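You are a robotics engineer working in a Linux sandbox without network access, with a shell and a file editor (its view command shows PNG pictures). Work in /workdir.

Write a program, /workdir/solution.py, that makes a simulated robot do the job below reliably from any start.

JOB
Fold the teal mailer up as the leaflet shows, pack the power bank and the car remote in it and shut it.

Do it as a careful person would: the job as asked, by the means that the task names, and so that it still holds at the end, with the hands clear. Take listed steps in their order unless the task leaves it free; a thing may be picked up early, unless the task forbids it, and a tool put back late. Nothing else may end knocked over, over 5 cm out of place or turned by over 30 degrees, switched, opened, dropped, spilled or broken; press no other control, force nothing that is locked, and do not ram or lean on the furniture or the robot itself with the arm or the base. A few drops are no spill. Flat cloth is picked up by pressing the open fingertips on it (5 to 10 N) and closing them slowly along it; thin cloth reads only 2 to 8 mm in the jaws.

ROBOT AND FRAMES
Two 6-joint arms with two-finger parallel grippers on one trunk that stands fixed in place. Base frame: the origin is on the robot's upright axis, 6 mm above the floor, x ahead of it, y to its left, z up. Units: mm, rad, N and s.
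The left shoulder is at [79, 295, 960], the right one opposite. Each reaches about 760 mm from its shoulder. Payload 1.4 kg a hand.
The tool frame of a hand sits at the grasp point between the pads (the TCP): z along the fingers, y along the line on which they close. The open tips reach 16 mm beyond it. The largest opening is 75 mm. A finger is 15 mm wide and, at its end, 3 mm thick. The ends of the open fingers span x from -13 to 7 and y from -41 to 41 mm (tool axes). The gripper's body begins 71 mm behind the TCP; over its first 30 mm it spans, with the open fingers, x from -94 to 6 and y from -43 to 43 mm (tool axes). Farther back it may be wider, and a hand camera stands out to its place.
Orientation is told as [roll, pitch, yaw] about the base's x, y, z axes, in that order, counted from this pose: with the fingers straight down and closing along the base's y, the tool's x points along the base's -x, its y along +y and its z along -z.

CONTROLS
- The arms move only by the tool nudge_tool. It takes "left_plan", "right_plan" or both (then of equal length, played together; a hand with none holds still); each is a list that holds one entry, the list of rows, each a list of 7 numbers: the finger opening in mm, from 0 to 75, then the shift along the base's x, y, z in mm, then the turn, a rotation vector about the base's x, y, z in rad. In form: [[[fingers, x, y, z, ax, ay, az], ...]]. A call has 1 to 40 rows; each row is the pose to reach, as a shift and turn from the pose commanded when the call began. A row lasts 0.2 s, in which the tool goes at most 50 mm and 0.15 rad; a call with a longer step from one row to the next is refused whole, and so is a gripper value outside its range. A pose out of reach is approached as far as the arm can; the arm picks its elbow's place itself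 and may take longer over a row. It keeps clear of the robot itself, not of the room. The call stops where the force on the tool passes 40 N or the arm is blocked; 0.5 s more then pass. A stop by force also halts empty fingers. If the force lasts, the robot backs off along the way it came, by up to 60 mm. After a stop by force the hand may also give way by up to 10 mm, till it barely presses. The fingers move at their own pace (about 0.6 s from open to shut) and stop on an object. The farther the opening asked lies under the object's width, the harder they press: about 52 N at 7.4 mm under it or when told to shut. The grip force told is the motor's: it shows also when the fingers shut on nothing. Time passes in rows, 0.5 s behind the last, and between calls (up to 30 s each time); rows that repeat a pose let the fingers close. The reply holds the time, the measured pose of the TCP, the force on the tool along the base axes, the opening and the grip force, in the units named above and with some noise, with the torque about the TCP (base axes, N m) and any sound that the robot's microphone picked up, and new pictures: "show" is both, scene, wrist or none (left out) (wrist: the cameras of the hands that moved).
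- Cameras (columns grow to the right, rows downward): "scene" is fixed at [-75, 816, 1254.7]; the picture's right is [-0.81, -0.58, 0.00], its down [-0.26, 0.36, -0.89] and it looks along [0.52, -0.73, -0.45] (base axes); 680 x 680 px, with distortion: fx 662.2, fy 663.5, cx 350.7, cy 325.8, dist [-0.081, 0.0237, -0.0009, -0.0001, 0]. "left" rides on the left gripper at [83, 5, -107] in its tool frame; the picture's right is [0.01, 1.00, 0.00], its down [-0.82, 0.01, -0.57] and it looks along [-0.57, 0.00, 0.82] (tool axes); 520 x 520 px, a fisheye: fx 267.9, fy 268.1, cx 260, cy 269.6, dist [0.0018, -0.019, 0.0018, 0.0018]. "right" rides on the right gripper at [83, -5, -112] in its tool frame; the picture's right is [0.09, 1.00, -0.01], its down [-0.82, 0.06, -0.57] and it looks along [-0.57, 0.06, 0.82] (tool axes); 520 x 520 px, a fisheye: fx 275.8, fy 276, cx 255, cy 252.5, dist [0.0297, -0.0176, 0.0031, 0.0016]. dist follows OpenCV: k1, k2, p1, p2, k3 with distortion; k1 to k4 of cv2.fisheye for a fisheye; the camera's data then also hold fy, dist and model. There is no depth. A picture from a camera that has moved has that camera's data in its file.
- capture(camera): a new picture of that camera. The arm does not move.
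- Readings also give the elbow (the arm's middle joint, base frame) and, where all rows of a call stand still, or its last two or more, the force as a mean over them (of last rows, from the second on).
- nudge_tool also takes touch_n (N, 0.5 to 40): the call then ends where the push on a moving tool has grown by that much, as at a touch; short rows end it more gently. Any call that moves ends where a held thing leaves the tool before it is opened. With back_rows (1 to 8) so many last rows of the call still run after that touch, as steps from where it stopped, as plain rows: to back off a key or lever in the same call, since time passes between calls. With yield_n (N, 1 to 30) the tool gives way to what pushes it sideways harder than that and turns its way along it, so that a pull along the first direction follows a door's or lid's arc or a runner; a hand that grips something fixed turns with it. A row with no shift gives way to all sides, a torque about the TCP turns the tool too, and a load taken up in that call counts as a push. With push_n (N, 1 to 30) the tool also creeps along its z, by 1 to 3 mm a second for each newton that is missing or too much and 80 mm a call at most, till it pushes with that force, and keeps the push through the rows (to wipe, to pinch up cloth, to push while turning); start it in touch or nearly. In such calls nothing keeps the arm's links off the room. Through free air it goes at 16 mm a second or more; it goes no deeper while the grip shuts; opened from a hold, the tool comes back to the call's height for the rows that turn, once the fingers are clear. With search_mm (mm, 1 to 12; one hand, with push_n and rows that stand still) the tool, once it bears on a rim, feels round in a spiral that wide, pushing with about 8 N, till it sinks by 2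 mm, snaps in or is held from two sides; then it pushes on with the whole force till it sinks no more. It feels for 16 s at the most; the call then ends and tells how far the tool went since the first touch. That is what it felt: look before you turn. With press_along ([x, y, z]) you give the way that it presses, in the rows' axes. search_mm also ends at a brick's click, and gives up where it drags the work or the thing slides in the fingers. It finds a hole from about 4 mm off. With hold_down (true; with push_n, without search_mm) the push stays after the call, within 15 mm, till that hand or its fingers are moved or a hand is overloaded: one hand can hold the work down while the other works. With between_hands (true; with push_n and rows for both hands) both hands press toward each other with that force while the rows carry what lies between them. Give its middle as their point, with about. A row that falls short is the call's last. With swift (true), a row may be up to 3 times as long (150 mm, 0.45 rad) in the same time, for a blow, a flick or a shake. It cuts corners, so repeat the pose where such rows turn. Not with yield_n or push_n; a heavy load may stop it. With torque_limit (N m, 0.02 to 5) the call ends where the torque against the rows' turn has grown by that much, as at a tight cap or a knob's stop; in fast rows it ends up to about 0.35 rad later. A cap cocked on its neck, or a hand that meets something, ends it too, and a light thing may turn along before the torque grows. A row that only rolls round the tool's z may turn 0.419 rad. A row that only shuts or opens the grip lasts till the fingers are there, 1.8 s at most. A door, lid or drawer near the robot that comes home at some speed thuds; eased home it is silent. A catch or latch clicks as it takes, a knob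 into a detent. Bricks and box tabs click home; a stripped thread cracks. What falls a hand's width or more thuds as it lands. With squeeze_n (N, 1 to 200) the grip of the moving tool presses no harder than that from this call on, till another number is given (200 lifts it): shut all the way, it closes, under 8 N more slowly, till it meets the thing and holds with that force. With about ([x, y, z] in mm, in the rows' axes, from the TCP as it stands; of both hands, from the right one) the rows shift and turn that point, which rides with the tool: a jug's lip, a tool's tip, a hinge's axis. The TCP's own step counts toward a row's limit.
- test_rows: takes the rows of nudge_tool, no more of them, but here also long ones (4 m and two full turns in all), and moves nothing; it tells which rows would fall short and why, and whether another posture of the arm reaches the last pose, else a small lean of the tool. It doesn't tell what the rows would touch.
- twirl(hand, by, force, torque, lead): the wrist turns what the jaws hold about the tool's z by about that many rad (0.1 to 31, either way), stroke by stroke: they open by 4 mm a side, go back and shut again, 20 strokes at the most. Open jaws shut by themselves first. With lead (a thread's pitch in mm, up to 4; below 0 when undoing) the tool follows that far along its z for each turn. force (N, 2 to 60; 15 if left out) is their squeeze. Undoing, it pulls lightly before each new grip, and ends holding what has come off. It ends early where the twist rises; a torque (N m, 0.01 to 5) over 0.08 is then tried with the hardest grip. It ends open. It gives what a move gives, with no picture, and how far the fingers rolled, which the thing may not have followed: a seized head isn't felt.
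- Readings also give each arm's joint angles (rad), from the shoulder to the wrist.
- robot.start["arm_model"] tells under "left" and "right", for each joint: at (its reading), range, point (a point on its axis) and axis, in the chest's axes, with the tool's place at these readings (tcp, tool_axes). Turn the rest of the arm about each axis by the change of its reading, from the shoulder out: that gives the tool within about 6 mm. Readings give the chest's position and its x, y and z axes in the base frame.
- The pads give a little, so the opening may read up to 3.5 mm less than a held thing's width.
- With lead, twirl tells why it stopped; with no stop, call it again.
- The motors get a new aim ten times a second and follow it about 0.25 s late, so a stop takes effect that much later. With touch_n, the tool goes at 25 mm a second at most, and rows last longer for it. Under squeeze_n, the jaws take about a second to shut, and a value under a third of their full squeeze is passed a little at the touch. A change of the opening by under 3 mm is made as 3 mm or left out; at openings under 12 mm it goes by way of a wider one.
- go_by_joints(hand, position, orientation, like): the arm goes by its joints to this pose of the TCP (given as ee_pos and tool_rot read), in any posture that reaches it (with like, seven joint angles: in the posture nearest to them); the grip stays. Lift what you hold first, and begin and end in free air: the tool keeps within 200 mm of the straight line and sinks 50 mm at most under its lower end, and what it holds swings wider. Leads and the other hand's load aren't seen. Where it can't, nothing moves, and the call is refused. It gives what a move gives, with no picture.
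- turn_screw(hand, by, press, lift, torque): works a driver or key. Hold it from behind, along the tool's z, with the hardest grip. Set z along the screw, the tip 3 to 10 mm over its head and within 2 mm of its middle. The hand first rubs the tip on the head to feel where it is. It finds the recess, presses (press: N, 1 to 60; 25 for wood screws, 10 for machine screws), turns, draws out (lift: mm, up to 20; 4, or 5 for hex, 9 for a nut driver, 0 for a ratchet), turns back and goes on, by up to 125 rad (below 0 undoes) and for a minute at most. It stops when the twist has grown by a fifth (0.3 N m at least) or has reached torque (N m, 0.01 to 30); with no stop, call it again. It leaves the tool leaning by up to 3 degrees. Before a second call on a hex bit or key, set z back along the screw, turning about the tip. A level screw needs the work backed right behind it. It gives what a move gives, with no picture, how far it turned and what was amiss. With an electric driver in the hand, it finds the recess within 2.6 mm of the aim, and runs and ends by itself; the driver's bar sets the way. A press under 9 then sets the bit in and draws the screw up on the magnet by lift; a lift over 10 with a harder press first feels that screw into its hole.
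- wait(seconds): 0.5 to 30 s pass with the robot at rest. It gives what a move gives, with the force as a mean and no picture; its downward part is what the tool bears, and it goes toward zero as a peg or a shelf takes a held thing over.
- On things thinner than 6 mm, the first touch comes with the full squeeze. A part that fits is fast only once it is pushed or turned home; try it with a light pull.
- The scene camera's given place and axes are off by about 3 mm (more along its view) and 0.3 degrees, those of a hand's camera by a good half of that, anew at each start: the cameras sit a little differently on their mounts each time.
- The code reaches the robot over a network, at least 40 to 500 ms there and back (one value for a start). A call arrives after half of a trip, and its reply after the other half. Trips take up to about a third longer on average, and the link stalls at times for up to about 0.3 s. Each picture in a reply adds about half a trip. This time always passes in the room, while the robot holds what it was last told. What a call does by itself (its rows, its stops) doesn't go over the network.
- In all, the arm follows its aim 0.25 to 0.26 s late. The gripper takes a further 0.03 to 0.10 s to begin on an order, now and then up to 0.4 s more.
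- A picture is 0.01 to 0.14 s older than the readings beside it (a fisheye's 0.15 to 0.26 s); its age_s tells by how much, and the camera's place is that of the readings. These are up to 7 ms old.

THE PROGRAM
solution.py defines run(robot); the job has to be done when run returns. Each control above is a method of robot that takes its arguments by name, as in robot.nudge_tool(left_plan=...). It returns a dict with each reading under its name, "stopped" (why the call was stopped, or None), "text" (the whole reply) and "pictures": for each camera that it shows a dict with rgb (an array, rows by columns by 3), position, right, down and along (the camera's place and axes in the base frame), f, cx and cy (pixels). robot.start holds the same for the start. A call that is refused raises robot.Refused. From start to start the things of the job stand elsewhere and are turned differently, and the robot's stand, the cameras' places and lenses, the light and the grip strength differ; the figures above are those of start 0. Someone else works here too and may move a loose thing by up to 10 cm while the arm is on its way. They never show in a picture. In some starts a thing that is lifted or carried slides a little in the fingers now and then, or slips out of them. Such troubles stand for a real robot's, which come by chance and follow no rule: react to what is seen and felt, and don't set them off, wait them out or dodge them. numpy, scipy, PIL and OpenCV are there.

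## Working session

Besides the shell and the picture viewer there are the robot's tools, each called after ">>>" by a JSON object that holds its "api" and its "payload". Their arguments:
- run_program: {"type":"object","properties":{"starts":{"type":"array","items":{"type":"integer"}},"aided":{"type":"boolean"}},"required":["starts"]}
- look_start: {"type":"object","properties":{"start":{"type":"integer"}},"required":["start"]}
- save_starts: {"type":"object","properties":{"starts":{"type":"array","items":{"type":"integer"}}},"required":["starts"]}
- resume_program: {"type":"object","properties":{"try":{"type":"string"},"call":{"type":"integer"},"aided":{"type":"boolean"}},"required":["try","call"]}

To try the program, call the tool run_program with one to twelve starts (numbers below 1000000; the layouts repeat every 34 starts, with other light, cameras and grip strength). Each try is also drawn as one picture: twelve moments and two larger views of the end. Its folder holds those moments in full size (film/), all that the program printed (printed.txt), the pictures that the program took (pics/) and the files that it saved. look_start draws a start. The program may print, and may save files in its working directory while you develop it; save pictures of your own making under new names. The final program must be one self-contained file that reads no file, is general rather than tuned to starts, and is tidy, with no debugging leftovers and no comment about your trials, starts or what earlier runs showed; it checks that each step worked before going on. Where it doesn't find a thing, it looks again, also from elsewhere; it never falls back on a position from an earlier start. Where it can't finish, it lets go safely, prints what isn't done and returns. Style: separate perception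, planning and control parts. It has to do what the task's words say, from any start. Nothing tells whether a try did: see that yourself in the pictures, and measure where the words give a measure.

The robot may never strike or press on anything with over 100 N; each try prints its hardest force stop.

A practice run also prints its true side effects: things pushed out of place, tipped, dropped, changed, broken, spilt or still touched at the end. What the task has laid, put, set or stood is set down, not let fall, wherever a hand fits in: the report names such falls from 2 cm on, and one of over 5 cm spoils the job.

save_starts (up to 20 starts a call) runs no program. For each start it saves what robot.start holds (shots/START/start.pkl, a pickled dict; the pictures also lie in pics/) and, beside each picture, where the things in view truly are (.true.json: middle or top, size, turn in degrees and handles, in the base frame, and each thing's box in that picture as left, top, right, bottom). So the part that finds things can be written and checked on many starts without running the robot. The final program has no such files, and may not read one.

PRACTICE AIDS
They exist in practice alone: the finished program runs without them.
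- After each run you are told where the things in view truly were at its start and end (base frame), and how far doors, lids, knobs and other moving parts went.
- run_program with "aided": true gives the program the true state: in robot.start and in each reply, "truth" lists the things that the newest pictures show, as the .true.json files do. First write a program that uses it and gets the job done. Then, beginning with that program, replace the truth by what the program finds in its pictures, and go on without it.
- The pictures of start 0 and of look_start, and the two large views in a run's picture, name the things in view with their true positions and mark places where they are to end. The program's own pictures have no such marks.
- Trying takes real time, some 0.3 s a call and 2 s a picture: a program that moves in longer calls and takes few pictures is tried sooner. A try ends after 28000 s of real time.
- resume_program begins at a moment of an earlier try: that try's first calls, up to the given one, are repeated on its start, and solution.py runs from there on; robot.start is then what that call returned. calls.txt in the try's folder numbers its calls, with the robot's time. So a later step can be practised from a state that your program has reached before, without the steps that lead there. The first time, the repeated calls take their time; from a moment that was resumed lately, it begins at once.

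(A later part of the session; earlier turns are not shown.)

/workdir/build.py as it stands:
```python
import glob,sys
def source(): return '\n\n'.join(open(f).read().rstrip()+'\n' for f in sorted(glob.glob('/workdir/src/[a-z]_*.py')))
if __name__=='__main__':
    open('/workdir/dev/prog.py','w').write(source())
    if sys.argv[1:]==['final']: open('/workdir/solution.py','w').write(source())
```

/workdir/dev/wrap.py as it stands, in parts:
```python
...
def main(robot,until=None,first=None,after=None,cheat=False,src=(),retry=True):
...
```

View /tmp/a.png

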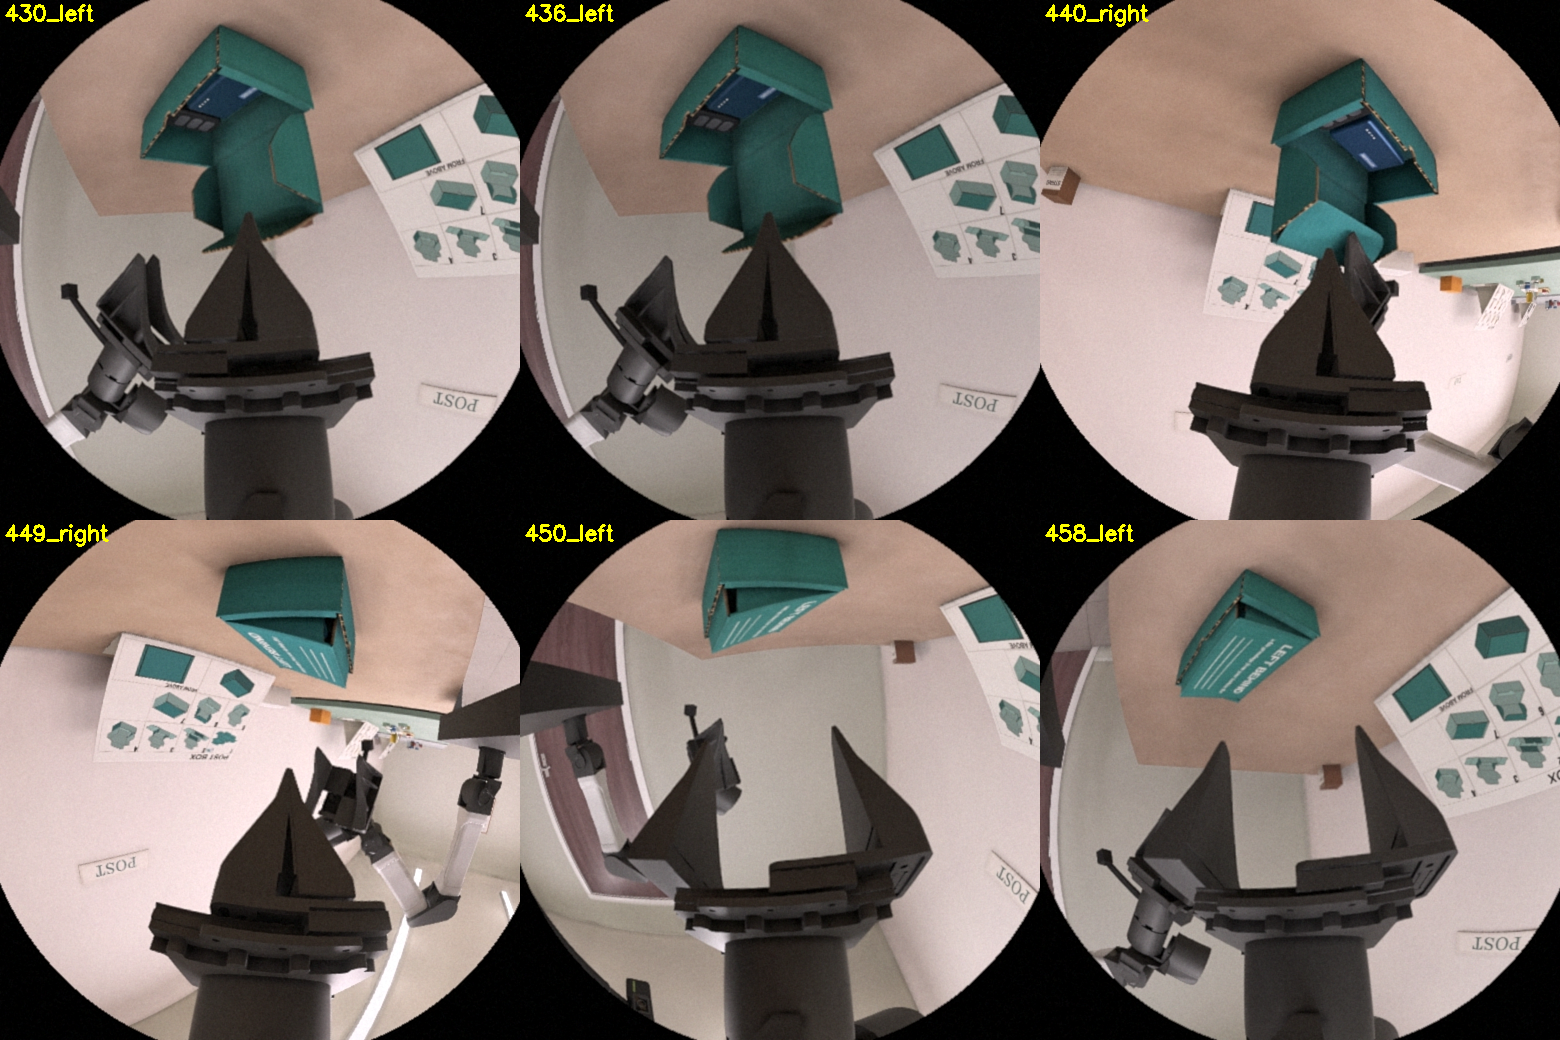

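```bash
cd /workdir && cat dev/wrap.py && cat lg.sh brief.sh && cat src/e_eyes.py
```

```text
"""development wrapper: logs truth against estimates, saves state at step boundaries for resume"""
import prog, pickle, glob, os, sys, time, traceback, cam
from prog import *
np.set_printoptions(suppress=True,linewidth=200,precision=1)
NAMES={'front wall':'front','back wall':'back','lid':'lid','tuck flap':'tuck'}
for s_ in HANDS: NAMES.update({s_+' '+a:s_+' '+b for a,b in (('front ear','front ear'),('back ear','back ear'),('outer wall','outer'),('wall top','top'),('inner wall','inner'),('lid wing','wing'))})
def short(k): return ''.join(w[0] for w in k.split()) if ' ' in k else k
def _get(v):
    d={k:x for k,x in v.__dict__.items() if k not in ('rgb','strength','teal','clear')}; d['clear']=cv2.imencode('.png',v.clear)[1]; return d
def _set(v,d):
    _init(v,dict(d['lens'],rgb=cv2.imdecode(d['png'],1)),d['hand'],d['joints'],np.eye(4)); v.__dict__.update(d); v.clear=cv2.imdecode(d['clear'],0)
_init=View.__init__
def _new(v,p,*a): _init(v,p,*a); v.lens={k:x for k,x in p.items() if k!='rgb'}; v.png=cv2.imencode('.png',p['rgb'])[1]
View.__init__,View.__getstate__,View.__setstate__=_new,_get,_set
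def _copy(v):
    o=View.__new__(View); o.__dict__.update(v.__dict__); return o
View.__copy__=_copy
def readlog(f):
    o=[]
    with open(f,'rb') as f:
        while 1:
            try:o.append(pickle.load(f))
            except EOFError: return o
class Log: pass
D=Log(); D.n=0; D.ang={}; D.things={}; D.old={}; D.f=None
def say(*a): print(*a,file=D.f or sys.stdout,flush=True)
def keep(kind,*a):
    with open('keep.pkl','ab') as f: pickle.dump((kind,D.n,dict(D.ang),dict(D.things),*a),f)
class Spy:
    def __init__(s,robot): s.r=robot; s.start=dict(robot.start); s.Refused=robot.Refused; s.see(s.start)
    def see(s,r):
        for t in r.get('truth',[]):
            if 'now' in t: D.ang[NAMES[t['name'][12:]]]=t['now']
            else: D.things[t['name']]=t
    def __getattr__(s,k):
        def call(**a):
            r=getattr(s.r,k)(**a); D.n+=1; s.see(r)
            for l in r.get('text','').splitlines():
                if l.strip() and not re.match(r'(left|right)(_| joints allow|:| camera)|time|chest|truth|pic|taken|stops so far',l): say('   >',D.n,l[:170])
            return r
        return call
def true_place():
    m=D.things['teal mailer']; return pose(rz(m['yaw']),m['centre'])
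def state():
    m=D.things.get('teal mailer'); ch={k:v for k,v in D.ang.items() if abs(v-D.old.get(k,0))>1.5}; D.old.update(ch)
    return ('|%d %d y%d%s|'%(*m['centre'][:2],m['yaw'],' t%d'%m['tilt'] if m['tilt'] else '') if m else '')+' '.join('%s=%.0f'%(short(k),v) for k,v in ch.items())
def caller():
    f=sys._getframe(2)
    while f.f_code.co_name in ('move','run','look_from','rise','rest','tour','examine','<dictcomp>','<listcomp>','<lambda>'): f=f.f_back
    return '%s+%d'%(f.f_code.co_name,f.f_lineno-f.f_code.co_firstlineno)
_run=Rig.run
def spied(s,plans,*a,**k):
    try: _run(s,plans,*a,**k)
    finally:
        m=D.job.eyes.mailer; A=np.eye(3) if m is None else m.place[:3,:3].T; r=s.reply
        say(D.n,caller(),*['%s e%s F%s o%.0f/%.0f'%(h[0],(A@(apply(s.true_pose(h),tip())-apply(w[-1].pose,tip()))).round().astype(int),(A@r[h+'_force']).round().astype(int),r[h+'_opening'],r[h+'_grip_force']) for h,w in plans.items()],state(),*['tab %.1f %.1f'%(88.3+58*cos(o)+6.9*cos(o+t)+59*cos(o+t+i),58*sin(o)+6.9*sin(o+t)+59*sin(o+t+i)) for o,t,i in [[D.ang.get(h+' '+n,0) for n in ('outer','top','inner')] for h in list(plans)[:1]] if caller().startswith('latch')])
        with open('ord.pkl','ab') as f: pickle.dump((r['time'],D.n,s.ordered,s.jaws,s.clicks,m,D.job.eyes.items,D.ang,D.things),f)
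Rig.run=spied
_follow=Eyes.follow_mailer
def follow(s,views):
    worked=s.worked; before=s.mailer; t0=time.process_time(); ok=_follow(s,views); keep('follow',views,before,worked,s.mailer,ok,s.calibration.height)
    if D.ang:
        say('   SEEN' if ok else '   NOT SEEN','%.0fs'%(time.process_time()-t0),s.mailer.place[:2,3],'%.1f'%bearing(s.mailer.place[:,0]),*['%s=%.0f(%.0f)'%(short(k),v,D.ang.get(k,0)) for k,v in s.mailer.angles.items() if k in worked or abs(v-D.ang.get(k,0))>5])
        if D.cheat and (not ok or max(abs(v-D.ang.get(k,0)) for k,v in s.mailer.angles.items())>10):
            m=fit_mailer(views,Mailer(s.fix@true_place(),{**FLAT,**D.ang}),s.ON_TABLE,{},s.CLOSE); say('   CHEAT',m[2:]); m=m[0]
            s.mailer=Mailer(pose(rz(bearing(m.place[:,0])),[*m.place[:2,3],s.calibration.height]),m.angles); return True
    else: say('   SEEN' if ok else '   NOT SEEN',s.mailer.place[:2,3],'%.1f'%bearing(s.mailer.place[:,0]),*['%s=%.0f'%(short(k),v) for k,v in s.mailer.angles.items() if k in worked or abs(v-before.angles[k])>5])
    return ok
Eyes.follow_mailer=follow
_map=Eyes.map_table
def map_table(s,views):
    try: _map(s,views)
    finally: keep('survey',views,s.mailer.place)
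    if D.things: s.fix=s.mailer.place@inverse(true_place())
Eyes.map_table=map_table
_item=Eyes.sight_item
def sight_item(s,views,name,*a):
    ok=_item(s,views,name,*a); t=D.things.get(name); it=s.items.get(name)
    if len(views)<12: keep('item',views,name,s.mailer,ok,it)
    say('   ITEM',name,*((it.place[:2,3],round(bearing(it.place[:,0])),it.size[:2]) if ok else ['NOT SEEN']),t and (t['centre'],t['yaw'],t['size'],t['tilt']))
    return ok
Eyes.sight_item=sight_item
_cov=prog.covered_area
def cov(v,m):
    a=_cov(v,m); say('   COVERED',a,*[(k,apply(inverse(true_place()),t['centre']).round(),round(wrap(t['yaw']-D.things['teal mailer']['yaw'],180)),t['tilt'],t['size']) for k,t in D.things.items() if k in USUAL_SIZES]); return a
prog.covered_area=cov
_above=prog.teal_above
def above(*a):
    s=_above(*a); say('   ABOVE %.2f'%s); return s
prog.teal_above=above; prog.print=lambda *a: say('== SAYS',*a)
def main(robot,until=None,first=None,after=None,cheat=False,src=(),retry=True):
    D.cheat=cheat
    D.f=open('log.txt','w'); t0=time.process_time(); spy=Spy(robot); begin=0; start=os.getcwd().split('start')[-1]
    if robot.start['time']>0:
        now=robot.start['time']; tm=lambda f:float(f.split('_')[-1][:-4]); dirs=['/workdir/runs/%03d_start%s'%(k,start) for k in src]
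        f=max((f for d in dirs for f in glob.glob(d+'/state_*.pkl') if tm(f)<now+.1),key=tm)
        job,begin,D.n,D.ang,D.things=pickle.load(open(f,'rb')); g=job.rig; g.robot=spy
        later=[o for d in dirs if os.path.exists(d+'/ord.pkl') for o in readlog(d+'/ord.pkl') if tm(f)+.1<o[0]<now+.1]
        if later: _,D.n,g.ordered,g.jaws,g.clicks,job.eyes.mailer,job.eyes.items,D.ang,D.things=later[-1]; g.reply={**g.reply,**robot.start}; begin=99
    else: job=Job(spy)
    D.job=job; job.eyes.__dict__.setdefault('worked',{})
    try:
        for i,(name,step) in enumerate(job.steps()):
            if i<(begin if first is None else first): continue
            say('== step',i,name); job.persist(step) if retry else step()
            job.rig.robot=None; reply=job.rig.reply; job.rig.reply={k:v for k,v in reply.items() if k!='pictures'}
            pickle.dump((job,i+1,D.n,D.ang,D.things),open('state_%d_%d_%.1f.pkl'%(i+1,D.n,reply['time']),'wb')); job.rig.robot=spy
            if i==until: break
        if after: after(job)
        elif until is None: job.retreat()
        say('== DONE')
    except Trouble as e: say('== FAILED',type(e).__name__,e)
    except Exception: say('== CRASH',traceback.format_exc())
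    say('cpu %.0f'%(time.process_time()-t0),{short(k):round(v) for k,v in D.ang.items()})
# lg.sh RUN START FROM_STEP [TO_STEP]
awk -v a="== step $3 " -v b="== step ${4:-99} " 'index($0,a){p=1} index($0,b){p=0} p' runs/$(printf %03d $1)_start$2/log.txt | sed -E 's/\[ +/[/g; s/  +/ /g' | awk '{ if (match($0,/\|[^|]*\|/)) { s=substr($0,RSTART,RLENGTH); if (s==l) sub(/\|[^|]*\|/,""); l=s }; print }'
# brief.sh RUN: per start, calls per step and anything unusual
for d in runs/$(printf %03d $1)_start*; do echo "#### $d"; awk '/^[0-9]+ /{n=$1} /^== step/{printf "%s@%s ",$3,n} /^== (SAYS|FAILED|CRASH|DONE)|NOT SEEN|passed its limit|blocked|leant on|thud|ABOVE 0.[1-9]|reach:/{printf "\n  [%s] %s\n",n,substr($0,1,130)}' $d/log.txt | grep -v '^$'; done
class Eyes:
    """Takes pictures with the hands' cameras and keeps what they have shown."""

    FREE, ON_TABLE = (30, 30, 30, 0.1, 0.1, 0.1), (15, 15, 1, 0.004, 0.004, 0.1)
    WIDE, CLOSE = (24, 24, 16, 12, 8, 5, 3, 3, 2), (8, 6, 4, 3, 3, 2)
    USUAL_TABLE = 740.0

    def __init__(self, rig):
        self.rig = rig
        self.calibration = Calibration(rig.arms, self.USUAL_TABLE)
        self.mailer, self.table, self.items = None, None, {}
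        self.touched, self.locked, self.worked = True, set(), {}

    @property
    def surface(self):
        return self.calibration.height - CARD / 2

    def view(self, hand):
        rig = self.rig
        picture = rig.picture(hand)
        view = View(picture, hand, rig.joints(hand), rig.read_pose(hand))
        view.camera = self.calibration.camera(view)
        parts = [apply(rig.true_pose(each), part) for each in HANDS
                 for part in gripper_parts(rig.opening(each)) + (wrist_parts() if each != hand else [])]
        for each in HANDS:
            _, shoulder, elbow, wrist = rig.arms[each].forward(rig.joints(each))[1][:4]
            parts += [(corners(*[(-45, 45)] * 3) + np.array(link)[:, None]).reshape(-1, 3)
                      for link in ((shoulder, elbow), (elbow, wrist)) if each != hand]
        view.hide(parts, 6)
        return view

    def sight_blank(self, view):
        """Look for the flat blank and, if it is in view, improve the calibration by it."""
        calibration = self.calibration
        for anew in (False, True)[self.mailer is None:]:
            place = search_place([view], FLAT, calibration.height, range(0, 360, 4)) if anew else self.mailer.place
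            mailer, covariance, found, due = fit_mailer([view], Mailer(place, FLAT), self.FREE, {}, self.WIDE)
            if found > max(80, 0.7 * due):
                calibration.add(view, mailer.place, covariance, self.touched)
                self.mailer, self.touched = Mailer(calibration.place(), FLAT), False
                return True
        return False

    def expect(self, worked):
        """Take note of the least, the likely and the greatest angle at which creases will be found next."""
        self.worked = {name: limits for name, limits in {**self.worked, **worked}.items() if name not in self.locked}

    def follow_mailer(self, views):
        """Find the mailer again, and the angles of the creases that were worked on."""
        height, worked = self.calibration.height, self.worked
        likely = {**self.mailer.angles, **{name: limits[1] for name, limits in worked.items()}}
        loose = {name: 12 if name in worked else 6 if abs(likely[name]) > 8 else 1
                 for name in list(PANELS)[1:] if name not in self.locked}
        for anew, angles in itertools.product((False, True), (likely, self.mailer.angles)):
            place = search_place(views, angles, height, range(0, 360, 4)) if anew else self.mailer.place
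            mailer = fit_mailer(views, Mailer(place, angles), self.ON_TABLE, loose, self.WIDE)[0]._replace(angles=angles)
            for name in filter(worked.get, PANELS):
                mailer = search_crease(views, mailer, name, *worked[name])
            mailer, _, found, due = fit_mailer(views, mailer, self.ON_TABLE, loose, self.CLOSE)
            if found > max(50, 0.6 * due):
                self.mailer, self.worked = Mailer(levelled(mailer.place, height), mailer.angles), {}
                return True
        return False

    def lock(self, angles):
        """Take note of creases that can no longer move."""
        self.mailer = Mailer(self.mailer.place, {**self.mailer.angles, **angles})
        self.locked |= set(angles)
        self.expect({})

    def sight_item(self, views, name, least=0.6):
        """Look for an item on the table; `least` is how well it must fit the pictures."""
        views = [view.without(self.mailer) for view in views]
        expected = [self.items[name].place] if name in self.items else []
        for item, fit in search_item(views, name, self.surface + USUAL_SIZES[name][2] / 2, expected):
            off_table, among_others = self.table.room(item.place[:3, 3]) <= 0, self.table.clearance(item.place[:3, 3]) < 0
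            if fit > (0.88 if off_table else 0.75 if among_others else least):
                self.items[name] = item
                return True
        return False

    def map_table(self, views):
        """Find the items and the free table in pictures that were taken while the calibration went on."""
        for view in views:
            view.camera = self.calibration.camera(view)
        ground = Ground([view.without(self.mailer) for view in views], self.surface)
        self.table = Table(ground, mailer_parts(self.mailer))
        for name in USUAL_SIZES:
            self.sight_item(views, name)
        self.table = Table(ground, mailer_parts(self.mailer) + [
            apply(item.place, item_hull(item) * item.size) for item in self.items.values()])
```

```bash
cd /workdir && python3 build.py && cat > solution.py <<'E'
import sys; sys.path.insert(0,'/workdir/dev')
from wrap import main
def run(robot): main(robot)
E
for r in 091 093 106; do for d in runs/${r}_start*; do s=${d##*start}; echo "## $r $s"; bash lg.sh $((10#$r)) $s 8 | grep -E 'COVERED' | tail -1 | cut -c1-220;  bash lg.sh $((10#$r)) $s 10 | grep -E 'SEEN|shut\+' | cut -c1-150; done; done 2>&1 | head -120
```

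```text
## 091 358
 COVERED 8296 ('power bank', array([15., 14., 9.]), 5, 0, [99.0, 58.0, 16.0]) ('car remote', array([-52., 1., 10.]), -88, 0, [68.0, 34.0, 17.0])
 SEEN 0s [423.7 -15.2] -97.7 rw=94(93)
 SEEN 0s [423.4 -15.2] -97.9 lid=2(5) tuck=127(130)
419 shut+7 r e[0 0 -1] F[0 2 0] o0/43 
420 shut+9 l e[-3 -2 -5] F[0 2 2] o30/4 |421 -11 y-98|lid=68 tuck=132
421 shut+10 l e[-1 3 0] F[-2 -2 3] o70/0 |420 -11 y-97|tuck=104
422 shut+13 l e[-4 -3 -6] F[0 0 12] o70/0 |418 -11 y-98|lid=91 tuck=88
423 shut+14 l e[-1 0 -1] F[-2 -2 0] o70/0 
424 shut+15 l e[0 -1 -1] F[1 3 1] o70/0 
425 check_shut+1 r e[2 0 -1] F[0 0 1] o0/44 l e[-1 0 -1] F[0 0 0] o70/0 
 SEEN 0s [414.5 -10. ] -97.4 lid=87(91) tuck=89(88)
## 091 393
 COVERED 7672 ('power bank', array([15., 12., 10.]), 3, 0, [96.0, 56.0, 17.0]) ('car remote', array([-50., -2., 10.]), -89, 0, [67.0, 33.0, 16.0])
 SEEN 0s [424.9 -7.2] -99.2 rw=93(93)
 SEEN 0s [424.7 -6.2] -99.1 lid=7(7) tuck=128(128)
411 shut+7 r e[2 -3 -2] F[1 0 -1] o0/43 
412 shut+9 l e[-3 -4 -6] F[-1 1 3] o32/3 |422 2 y-97|back=91 lid=70 tuck=126
413 shut+10 l e[0 2 1] F[0 1 1] o70/0 |419 2 y-97|tuck=104
414 shut+13 l e[-3 -4 -6] F[1 2 13] o70/0 |417 3 y-97|lid=91 tuck=88
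415 shut+14 l e[-1 0 -1] F[1 -1 -1] o70/0 
416 shut+15 l e[0 1 0] F[0 2 0] o70/0 
417 check_shut+1 r e[1 0 -1] F[1 0 0] o0/42 l e[0 1 0] F[0 -1 0] o70/0 
 SEEN 0s [415.2 -3.3] -97.6 lid=85(91) tuck=89(88)
## 091 428
 COVERED 9000 ('power bank', array([19., 13., 10.]), 5, 0, [99.0, 58.0, 17.0]) ('car remote', array([-52., 3., 10.]), -88, 0, [77.0, 38.0, 17.0])
 SEEN 0s [413.8 0.8] -98.6 rw=93(94)
 SEEN 0s [414.8 1.2] -98.8 lid=4(7) tuck=127(130)
402 shut+7 r e[0 -2 -3] F[0 1 -2] o0/44 
403 shut+9 l e[-3 -2 -7] F[-1 0 3] o31/3 |418 6 y-98|lid=69 tuck=132
404 shut+10 l e[-1 3 0] F[-1 -2 1] o70/1 |416 7 y-98|tuck=104
405 shut+13 l e[-4 -4 -6] F[1 3 12] o70/1 lid=91 tuck=88
406 shut+14 l e[-1 0 -1] F[-1 -2 0] o70/0 
407 shut+15 l e[-2 0 0] F[1 2 -1] o70/0 
408 check_shut+1 r e[1 -1 -1] F[0 -1 -1] o0/44 l e[0 0 -1] F[1 -1 0] o70/0 
 SEEN 0s [408.2 3.5] -98.1 lid=85(91) tuck=89(88)
## 091 463
 COVERED 8448 ('power bank', array([-18., 13., 10.]), -4, 0, [97.0, 57.0, 16.0]) ('car remote', array([51., 2., 10.]), -90, 0, [73.0, 36.0, 17.0])
 SEEN 0s [457.5 17.3] -88.6 rw=93(92)
 SEEN 0s [458.2 18.3] -88.7 lid=3(6) tuck=128(132)
422 shut+7 r e[0 2 -2] F[0 -1 0] o0/43 
423 shut+9 l e[-3 -3 -4] F[0 3 4] o32/3 |444 16 y-89|lid=67
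424 shut+10 l e[-2 4 -1] F[-2 -2 3] o70/1 |443 16 y-89|tuck=104
425 shut+13 l e[-5 -3 -6] F[0 0 12] o70/0 |440 17 y-89|lid=91 tuck=88
426 shut+14 l e[0 1 -2] F[-1 -2 -1] o70/0 
427 shut+15 l e[-1 1 -3] F[0 2 0] o70/0 
428 check_shut+1 r e[2 0 -2] F[0 0 0] o0/43 l e[-1 0 0] F[0 -1 1] o70/0 
 SEEN 0s [448.4 14.6] -88.0 lid=85(91) tuck=90(88)
## 091 499
 COVERED 6968 ('power bank', array([-18., 12., 10.]), -3, 0, [87.0, 51.0, 17.0]) ('car remote', array([44., -2., 10.]), 87, 0, [75.0, 37.0, 16.0])
 SEEN 0s [420.4 0.4] -91.1 rw=94(93)
 SEEN 0s [420.1 0.5] -91.2 lid=4(6) tuck=130(130)
408 shut+7 r e[2 2 -3] F[0 -1 0] o0/43 
409 shut+9 l e[-3 -2 -6] F[-2 -2 4] o32/3 |419 -1 y-91|lid=69
410 shut+10 l e[-1 2 0] F[-3 -2 3] o70/1 |416 -1 y-91|tuck=104
411 shut+13 l e[-3 -4 -5] F[0 0 12] o70/0 |414 -1 y-91|lid=91 tuck=88
412 shut+14 l e[0 0 -1] F[0 0 -2] o69/0 
413 shut+15 l e[1 -1 -1] F[2 2 0] o69/0 
414 check_shut+1 r e[0 -1 -2] F[0 0 1] o0/42 l e[1 1 1] F[1 -1 0] o69/0 
 SEEN 0s [410.8 1.5] -90.2 lid=85(91) tuck=90(88)
## 091 534
## 091 569
 COVERED 7764 ('power bank', array([-18., 11., 10.]), -2, 0, [89.0, 52.0, 16.0]) ('car remote', array([46., -5., 10.]), -90, 0, [77.0, 38.0, 17.0])
 SEEN 0s [487.3 21.1] -87.2 rw=93(93)
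 SEEN 0s [488.5 22.8] -87.1 lid=3(6) tuck=128(131)
396 shut+7 r e[-1 1 0] F[1 0 1] o0/38 
397 shut+9 l e[-4 -3 -6] F[0 0 4] o32/4 |483 32 y-86|lid=69 tuck=130
398 shut+10 l e[-2 2 0] F[-2 -1 2] o71/0 |481 32 y-86|tuck=104
399 shut+13 l e[-5 -5 -6] F[0 0 13] o70/0 |478 33 y-86|lid=91 tuck=88
400 shut+14 l e[0 1 0] F[-2 -1 0] o70/0 
401 shut+15 l e[0 -1 -1] F[2 2 0] o70/0 
402 check_shut+1 r e[1 0 -2] F[1 0 0] o0/39 l e[-1 0 0] F[0 -1 0] o70/0 
 SEEN 1s [478.5 25.5] -86.5 lid=85(91) tuck=88(88)
## 091 604
 COVERED 7996 ('power bank', array([19., 12., 10.]), 4, 0, [94.0, 55.0, 17.0]) ('car remote', array([-48., 2., 9.]), -89, 0, [75.0, 38.0, 15.0])
 SEEN 0s [430.9 17.9] -93.2 rw=94(94)
 SEEN 0s [431. 18.5] -93.1 lid=4(6) tuck=127(132) lw=97(92)
404 shut+7 r e[1 1 0] F[0 1 1] o0/44 
405 shut+9 l e[-5 -3 -7] F[0 1 4] o32/4 |420 14 y-93|lid=69
406 shut+10 l e[-3 2 -1] F[-2 0 2] o70/1 |417 13 y-92|tuck=104
407 shut+13 l e[-5 -5 -6] F[-1 0 14] o70/0 |414 14 y-92|tuck=88 lid=91
408 shut+14 l e[-2 -1 -2] F[-1 -3 -1] o70/0 
409 shut+15 l e[-1 -1 -3] F[0 2 -1] o70/0 
410 check_shut+1 r e[3 2 -1] F[0 1 1] o0/44 l e[-2 -2 -2] F[1 -1 0] o70/0 
 SEEN 0s [417. 21.9] -91.4 lid=86(91) tuck=90(88) lw=97(92)
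## 091 639
 COVERED 7568 ('power bank', array([-20., 12., 9.]), -2, 0, [90.0, 53.0, 16.0]) ('car remote', array([44., -3., 10.]), -90, 0, [70.0, 35.0, 17.0])
 SEEN 0s [428.7 -9.8] -90.0 rw=91(93)
 SEEN 0s [429.8 -7.8] -89.9 lid=4(6) tuck=128(132)
434 shut+7 r e[1 0 -1] F[0 0 1] o0/39 
435 shut+9 l e[-2 -1 -5] F[0 1 3] o32/4 |432 -7 y-90|lid=68
436 shut+10 l e[0 3 1] F[-2 -2 2] o70/0 |427 -8 y-89|tuck=104
437 shut+13 l e[-3 -3 -4] F[1 1 14] o70/1 |425 -7 y-89|lid=91 tuck=88
438 shut+14 l e[1 2 0] F[1 1 -1] o70/0 
439 shut+15 l e[1 0 -1] F[1 2 0] o70/0 
440 check_shut+1 r e[2 0 -1] F[2 0 1] o0/38 l e[0 1 1] F[0 -2 0] o70/0 
 SEEN 1s [418.9 -5.7] -89.0 lid=87(91) tuck=90(88)
## 091 675
 COVERED 7392 ('power bank', array([-20., 10., 9.]), -4, 0, [90.0, 53.0, 16.0]) ('car remote', array([48., -4., 10.]), -90, 0, [77.0, 39.0, 17.0])
 SEEN 0s [420.8 -16. ] -88.1 rw=92(91)
 SEEN 0s [421.8 -13.6] -88.1 lid=5(8) tuck=130(129)
402 shut+7 r e[1 -1 -2] F[-1 -2 -1] o0/46 
403 shut+9 l e[-3 -2 -6] F[-2 -1 3] o32/4 |414 -7 y-87|lid=70
404 shut+10 l e[-2 2 0] F[-3 -1 3] o70/0 |411 -7 y-86|tuck=104
405 shut+13 l e[-5 -3 -5] F[0 0 12] o70/1 |410 -7 y-86|tuck=88 lid=91
406 shut+14 l e[1 0 0] F[1 1 0] o70/0 
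407 shut+15 l e[1 0 0] F[1 2 1] o70/0 
408 check_shut+1 r e[1 -2 -2] F[0 -2 1] o0/46 l e[-2 0 0] F[0 0 1] o70/0 
 SEEN 0s [414.4 -14.8] -87.2 lid=85(91) tuck=88(88)
## 093 1014
 COVERED 7072 ('power bank', array([-17., 10., 9.]), -2, 0, [88.0, 52.0, 15.0]) ('car remote', array([47., -2., 10.]), -90, 0, [73.0, 36.0, 16.0])
 SEEN 0s [496.2 15.3] -86.9 rw=92(93)
 SEEN 0s [496.2 16. ] -86.9 lid=3(6) tuck=127(132)
446 shut+7 r e[3 3 -4] F[-1 -1 0] o0/43 
447 shut+9 l e[-3 -3 -6] F[1 1 2] o32/3 |482 16 y-87|lid=67 tuck=134 back=91
448 shut+10 l e[-1 1 0] F[-4 -2 3] o70/0 |480 14 y-86|tuck=104
449 shut+13 l e[-3 -4 -6] F[-1 1 15] o70/0 |480 15 y-86|lid=91 tuck=88
450 shut+14 l e[0 1 0] F[1 1 -1] o70/0 
451 shut+15 l e[0 -1 -1] F[1 2 0] o70/0 
452 check_shut+1 r e[0 0 -2] F[1 -1 0] o0/44 l e[-1 0 -1] F[0 1 1] o70/0 
```

>>> {"api": "run_program", "payload": {"starts": [65595], "aided": true}}

```text
start 65595: the program ran to its end; ended at 798 s after 406 calls; force stops 0; side effects: none; picture: runs/109_start65595/film.png
truly, at the start (base frame, mm): teal mailer middle [463.0, 13.0, 751.0], turned -24.0 degrees; power bank middle [389.0, 336.0, 758.0], turned 144.0 degrees; teal mailer inside top [464.0, 17.0, 753.0], turned -24.0 degrees; car remote middle [431.0, -344.0, 757.0], turned 91.0 degrees; teal mailer left inner wall middle [297.0, 88.0, 751.0], turned to 0.0 degrees (shut 90.0, open 0.0); teal mailer left wall top middle [326.0, 75.0, 751.0], turned to 0.0 degrees (shut 90.0, open 0.0); teal mailer left outer wall middle [356.0, 62.0, 751.0], turned to -0.0 degrees (shut 90.0, open 0.0); teal mailer left front ear middle [331.0, -15.0, 751.0], turned to -0.0 degrees (shut 90.0, open 0.0); teal mailer left back ear middle [397.0, 131.0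, 751.0], turned to 0.0 degrees (shut 90.0, open 0.0); teal mailer front wall middle [429.0, -61.0, 751.0], turned to 0.0 degrees (shut 90.0, open 0.0); teal mailer left lid wing middle [440.0, 201.0, 751.0], turned to 0.0 degrees (shut 90.0, open 0.0); teal mailer right front ear middle [528.0, -104.0, 751.0], turned to -0.0 degrees (shut 90.0, open 0.0); teal mailer back wall middle [496.0, 88.0, 751.0], turned to -0.0 degrees (shut 90.0, open 0.0); teal mailer lid middle [529.0, 161.0, 751.0], turned to -0.0 degrees (shut 90.0, open 0.0); teal mailer right outer wall middle [570.0, -35.0, 751.0], turned to -0.0 degrees (shut 90.0, open 0.0); teal mailer right wall top middle [599.0, -48.0, 751.0], turned to 0.0 degrees (shut 90.0, open 0.0)
truly, at the end (base frame, mm): teal mailer middle [439.0, 13.0, 751.0], turned -89.0 degrees; teal mailer left wall top middle [436.0, 98.0, 810.0], turned to 81.4 degrees (shut 90.0, open 0.0); teal mailer left outer wall middle [436.0, 101.0, 781.0], turned to 89.6 degrees (shut 90.0, open 0.0); teal mailer left inner wall middle [436.0, 94.0, 782.0], turned to 97.8 degrees (shut 90.0, open 0.0); teal mailer right wall top middle [441.0, -72.0, 810.0], turned to 80.3 degrees (shut 90.0, open 0.0); teal mailer right outer wall middle [441.0, -75.0, 781.0], turned to 89.6 degrees (shut 90.0, open 0.0); teal mailer right inner wall middle [441.0, -68.0, 782.0], turned to 98.9 degrees (shut 90.0, open 0.0); teal mailer front wall middle [386.0, 12.0, 780.0], turned to 89.1 degrees (shut 90.0, open 0.0); teal mailer lid middle [439.0, 13.0, 807.0], turned to 91.3 degrees (shut 90.0, open 0.0)
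truly, parts that move: teal mailer left inner wall turns from 90 (shut) to 0 (open) degrees: 0 at the start, 0 to 105.8 on the way, 97.8 at the end; teal mailer left wall top turns from 90 (shut) to 0 (open) degrees: 0 at the start, 0 to 98.4 on the way, 81.4 at the end; teal mailer left outer wall turns from 90 (shut) to 0 (open) degrees: -0 at the start, -0 to 90.6 on the way, 89.6 at the end; teal mailer left front ear turns from 90 (shut) to 0 (open) degrees: -0 at the start, -74.6 to 164.4 on the way, 89.5 at the end; teal mailer left back ear turns from 90 (shut) to 0 (open) degrees: 0 at the start, -44.8 to 166.5 on the way, 89.5 at the end; teal mailer front wall turns from 90 (shut) to 0 (open) degrees: 0 at the start, 0 to 160.2 on the way, 89.1 at the end; teal mailer left lid wing turns from 90 (shut) to 0 (open) degrees: 0 at the start, -13.1 to 164 on the way, 95.7 at the end; teal mailer right front ear turns from 90 (shut) to 0 (open) degrees: -0 at the start, -74.6 to 163.5 on the way, 89.5 at the end
```

```bash
cd /workdir && bash lg.sh 109 65595 8 | grep COVERED | cut -c1-220; bash lg.sh 109 65595 9 | cut -c1-170 | tail -50; sed -n '380,424p' runs/108_start65595/calls.txt | awk '{printf "%s:%s:%s ",$1,$2,substr($4,1,3)}'
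```

```text
 COVERED 3392 ('power bank', array([-332., -63., 7.]), 54, 0, [98.0, 57.0, 16.0]) ('car remote', array([50., 4., 9.]), -90, 0, [76.0, 38.0, 15.0])
 COVERED 8500 ('power bank', array([-18., 14., 10.]), -4, 0, [98.0, 57.0, 16.0]) ('car remote', array([51., 4., 9.]), 89, 0, [76.0, 38.0, 15.0])
 SEEN 0s [440.1 14.4] -85.1 rw=72(73)
361 fold_flaps+17 r e[1 1 -1] F[1 2 0] o35/0 
362 fold_flaps+18 r e[1 -3 0] F[1 -4 0] o20/0 rw=158
363 fold_flaps+19 r e[1 -4 0] F[1 -4 0] o6/59 |444 9 y-86|rw=172
364 fold_flaps+21 l e[-1 -1 -1] F[0 1 -1] o30/0 |444 9 y-87|
365 fold_flaps+22 l e[-1 -1 -3] F[1 -3 0] o30/0 |444 10 y-87|
366 fold_against+9 l e[0 -1 -1] F[0 -2 2] o0/44 |444 10 y-88|
367 fold_against+11 l e[-1 -2 -2] F[0 2 -2] o0/43 r e[0 -2 0] F[0 -5 1] o6/60 |445 12 y-87|lw=13
368 fold_against+11 l e[0 -4 -2] F[-2 2 0] o0/43 r e[0 -1 0] F[0 -7 1] o6/59 lw=35
369 fold_against+11 l e[1 -3 -2] F[-2 3 -2] o0/43 r e[-2 -2 1] F[2 1 0] o6/59 lw=63
370 fold_against+11 l e[0 -2 0] F[-2 2 -3] o0/43 r e[-1 -3 1] F[-1 -4 0] o6/59 |446 10 y-87|lw=87
371 fold_against+11 l e[0 0 0] F[-2 1 1] o0/43 r e[-1 -4 0] F[1 -2 1] o6/59 |446 11 y-88|lw=111
372 fold_against+11 l e[0 1 1] F[-2 -1 -2] o0/43 r e[-1 -4 0] F[1 -2 0] o6/59 lw=133
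373 fold_against+11 l e[-2 1 1] F[-2 -1 0] o0/44 r e[-1 -4 0] F[2 4 1] o6/58 |447 11 y-89|lw=164
374 fold_against+12 l e[0 0 -3] F[1 0 -1] o0/43 r e[0 -3 1] F[1 1 0] o6/58 lw=96
375 fold_against+13 l e[0 -1 -2] F[1 1 0] o0/44 
 SEEN 0s [442.5 15.5] -88.2 lw=95(96) rw=171(172)
377 fold_flaps+26 r e[0 -2 0] F[0 2 -1] o35/0 |447 12 y-89|lid=-2 rw=137
378 fold_flaps+27 r e[0 1 -1] F[-2 -5 0] o35/0 |448 12 y-89|rw=104
379 examine_box+1 r e[0 0 -2] F[0 0 -1] o35/0 l e[-1 -1 -2] F[1 0 -1] o0/43 
 SEEN 0s [442.8 16.5] -87.8 rw=105(104)
== step 10 set its wings square
382 spread_wings+7 r e[0 0 -1] F[1 -2 0] o0/46 
383 spread_wings+8 r e[-1 -1 -1] F[-2 1 0] o0/45 rw=91
384 spread_wings+9 r e[1 0 -2] F[0 2 -1] o0/46 
385 examine_box+1 r e[0 -1 -1] F[1 -2 0] o0/45 l e[-1 -1 -2] F[1 1 0] o0/43 
 SEEN 0s [442.6 17.1] -87.7 rw=90(91)
== step 11 shut the lid
388 catch_tuck+5 l e[1 2 -1] F[1 3 2] o50/0 lid=0
389 catch_tuck+6 l e[-6 -2 -7] F[-1 -3 5] o32/1 |447 12 y-89|lid=6 tuck=133
390 catch_tuck+8 r e[0 0 1] F[1 -2 0] o0/45 
 SEEN 0s [443.7 18.8] -88.0 lid=3(6) tuck=129(133)
392 shut+7 r e[1 1 -1] F[0 -1 0] o0/45 
393 shut+9 l e[-3 -2 -6] F[1 1 2] o32/3 |446 13 y-89|lid=69
394 shut+10 l e[-1 2 -1] F[-1 -1 2] o70/0 |441 13 y-88|tuck=103
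395 shut+13 l e[-3 -3 -5] F[-1 1 18] o70/0 |439 13 y-89|lid=91 tuck=88
396 shut+14 l e[-1 0 -2] F[0 -2 -1] o70/0 
397 shut+15 l e[-1 -1 -2] F[1 2 0] o70/0 
398 check_shut+1 r e[0 -1 0] F[0 1 0] o0/45 l e[-1 0 0] F[0 0 0] o70/0 
 SEEN 0s [431.9 13.6] -87.4 lid=86(91) tuck=89(88)
 ABOVE 0.00
 ABOVE 0.00
401 retreat+9 l e[-1 0 -1] F[-1 0 1] o75/0 
402 retreat+9 l e[-1 0 -4] F[0 0 -1] o75/0 
403 retreat+9 l e[0 -1 -2] F[1 -2 -1] o75/0 
404 retreat+9 r e[0 0 -1] F[0 0 2] o0/45 
405 retreat+9 r e[0 0 -2] F[-1 0 -1] o0/46 
406 retreat+9 r e[0 0 -1] F[-1 -3 -1] o0/45 
== DONE
cpu 30 {'li': 98, 'lt': 81, 'lo': 90, 'lfe': 90, 'lbe': 90, 'front': 89, 'lw': 96, 'rfe': 90, 'back': 91, 'lid': 91, 'ro': 90, 'rt': 80, 'tuck': 88, 'rw': 91, 'rbe': 90, 
380:737.5:cap 381:740.7:nud 382:742.3:nud 383:743.9:nud 384:746.3:nud 385:746.4:cap 386:746.6:cap 387:750.4:nud 388:753.8:nud 389:755.9:nud 390:756.0:cap 391:758.0:nud 392:763.2:nud 393:765.6:nud 394:770.0:nud 395:773.6:nud 396:776.3:nud 397:778.7:nud 398:778.8:cap 399:779.0:cap 400:781.0:nud 401:782.6:nud 402:786.2:nud 403:787.6:nud 404:789.3:nud 405:792.7:nud 406:795.7:nud 407:795.8:cap 408:796.0:cap 409:797.9:nud 410:800.5:nud 411:806.1:nud 412:809.8:nud 413:812.4:nud 414:814.8:nud 415:814.9:cap 416:815.1:cap 417:817.6:nud 418:819.2:nud 419:822.6:nud 420:824.0:nud 421:825.7:nud 422:829.1:nud 423:832.1:nud 424:832.2:cap 
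```

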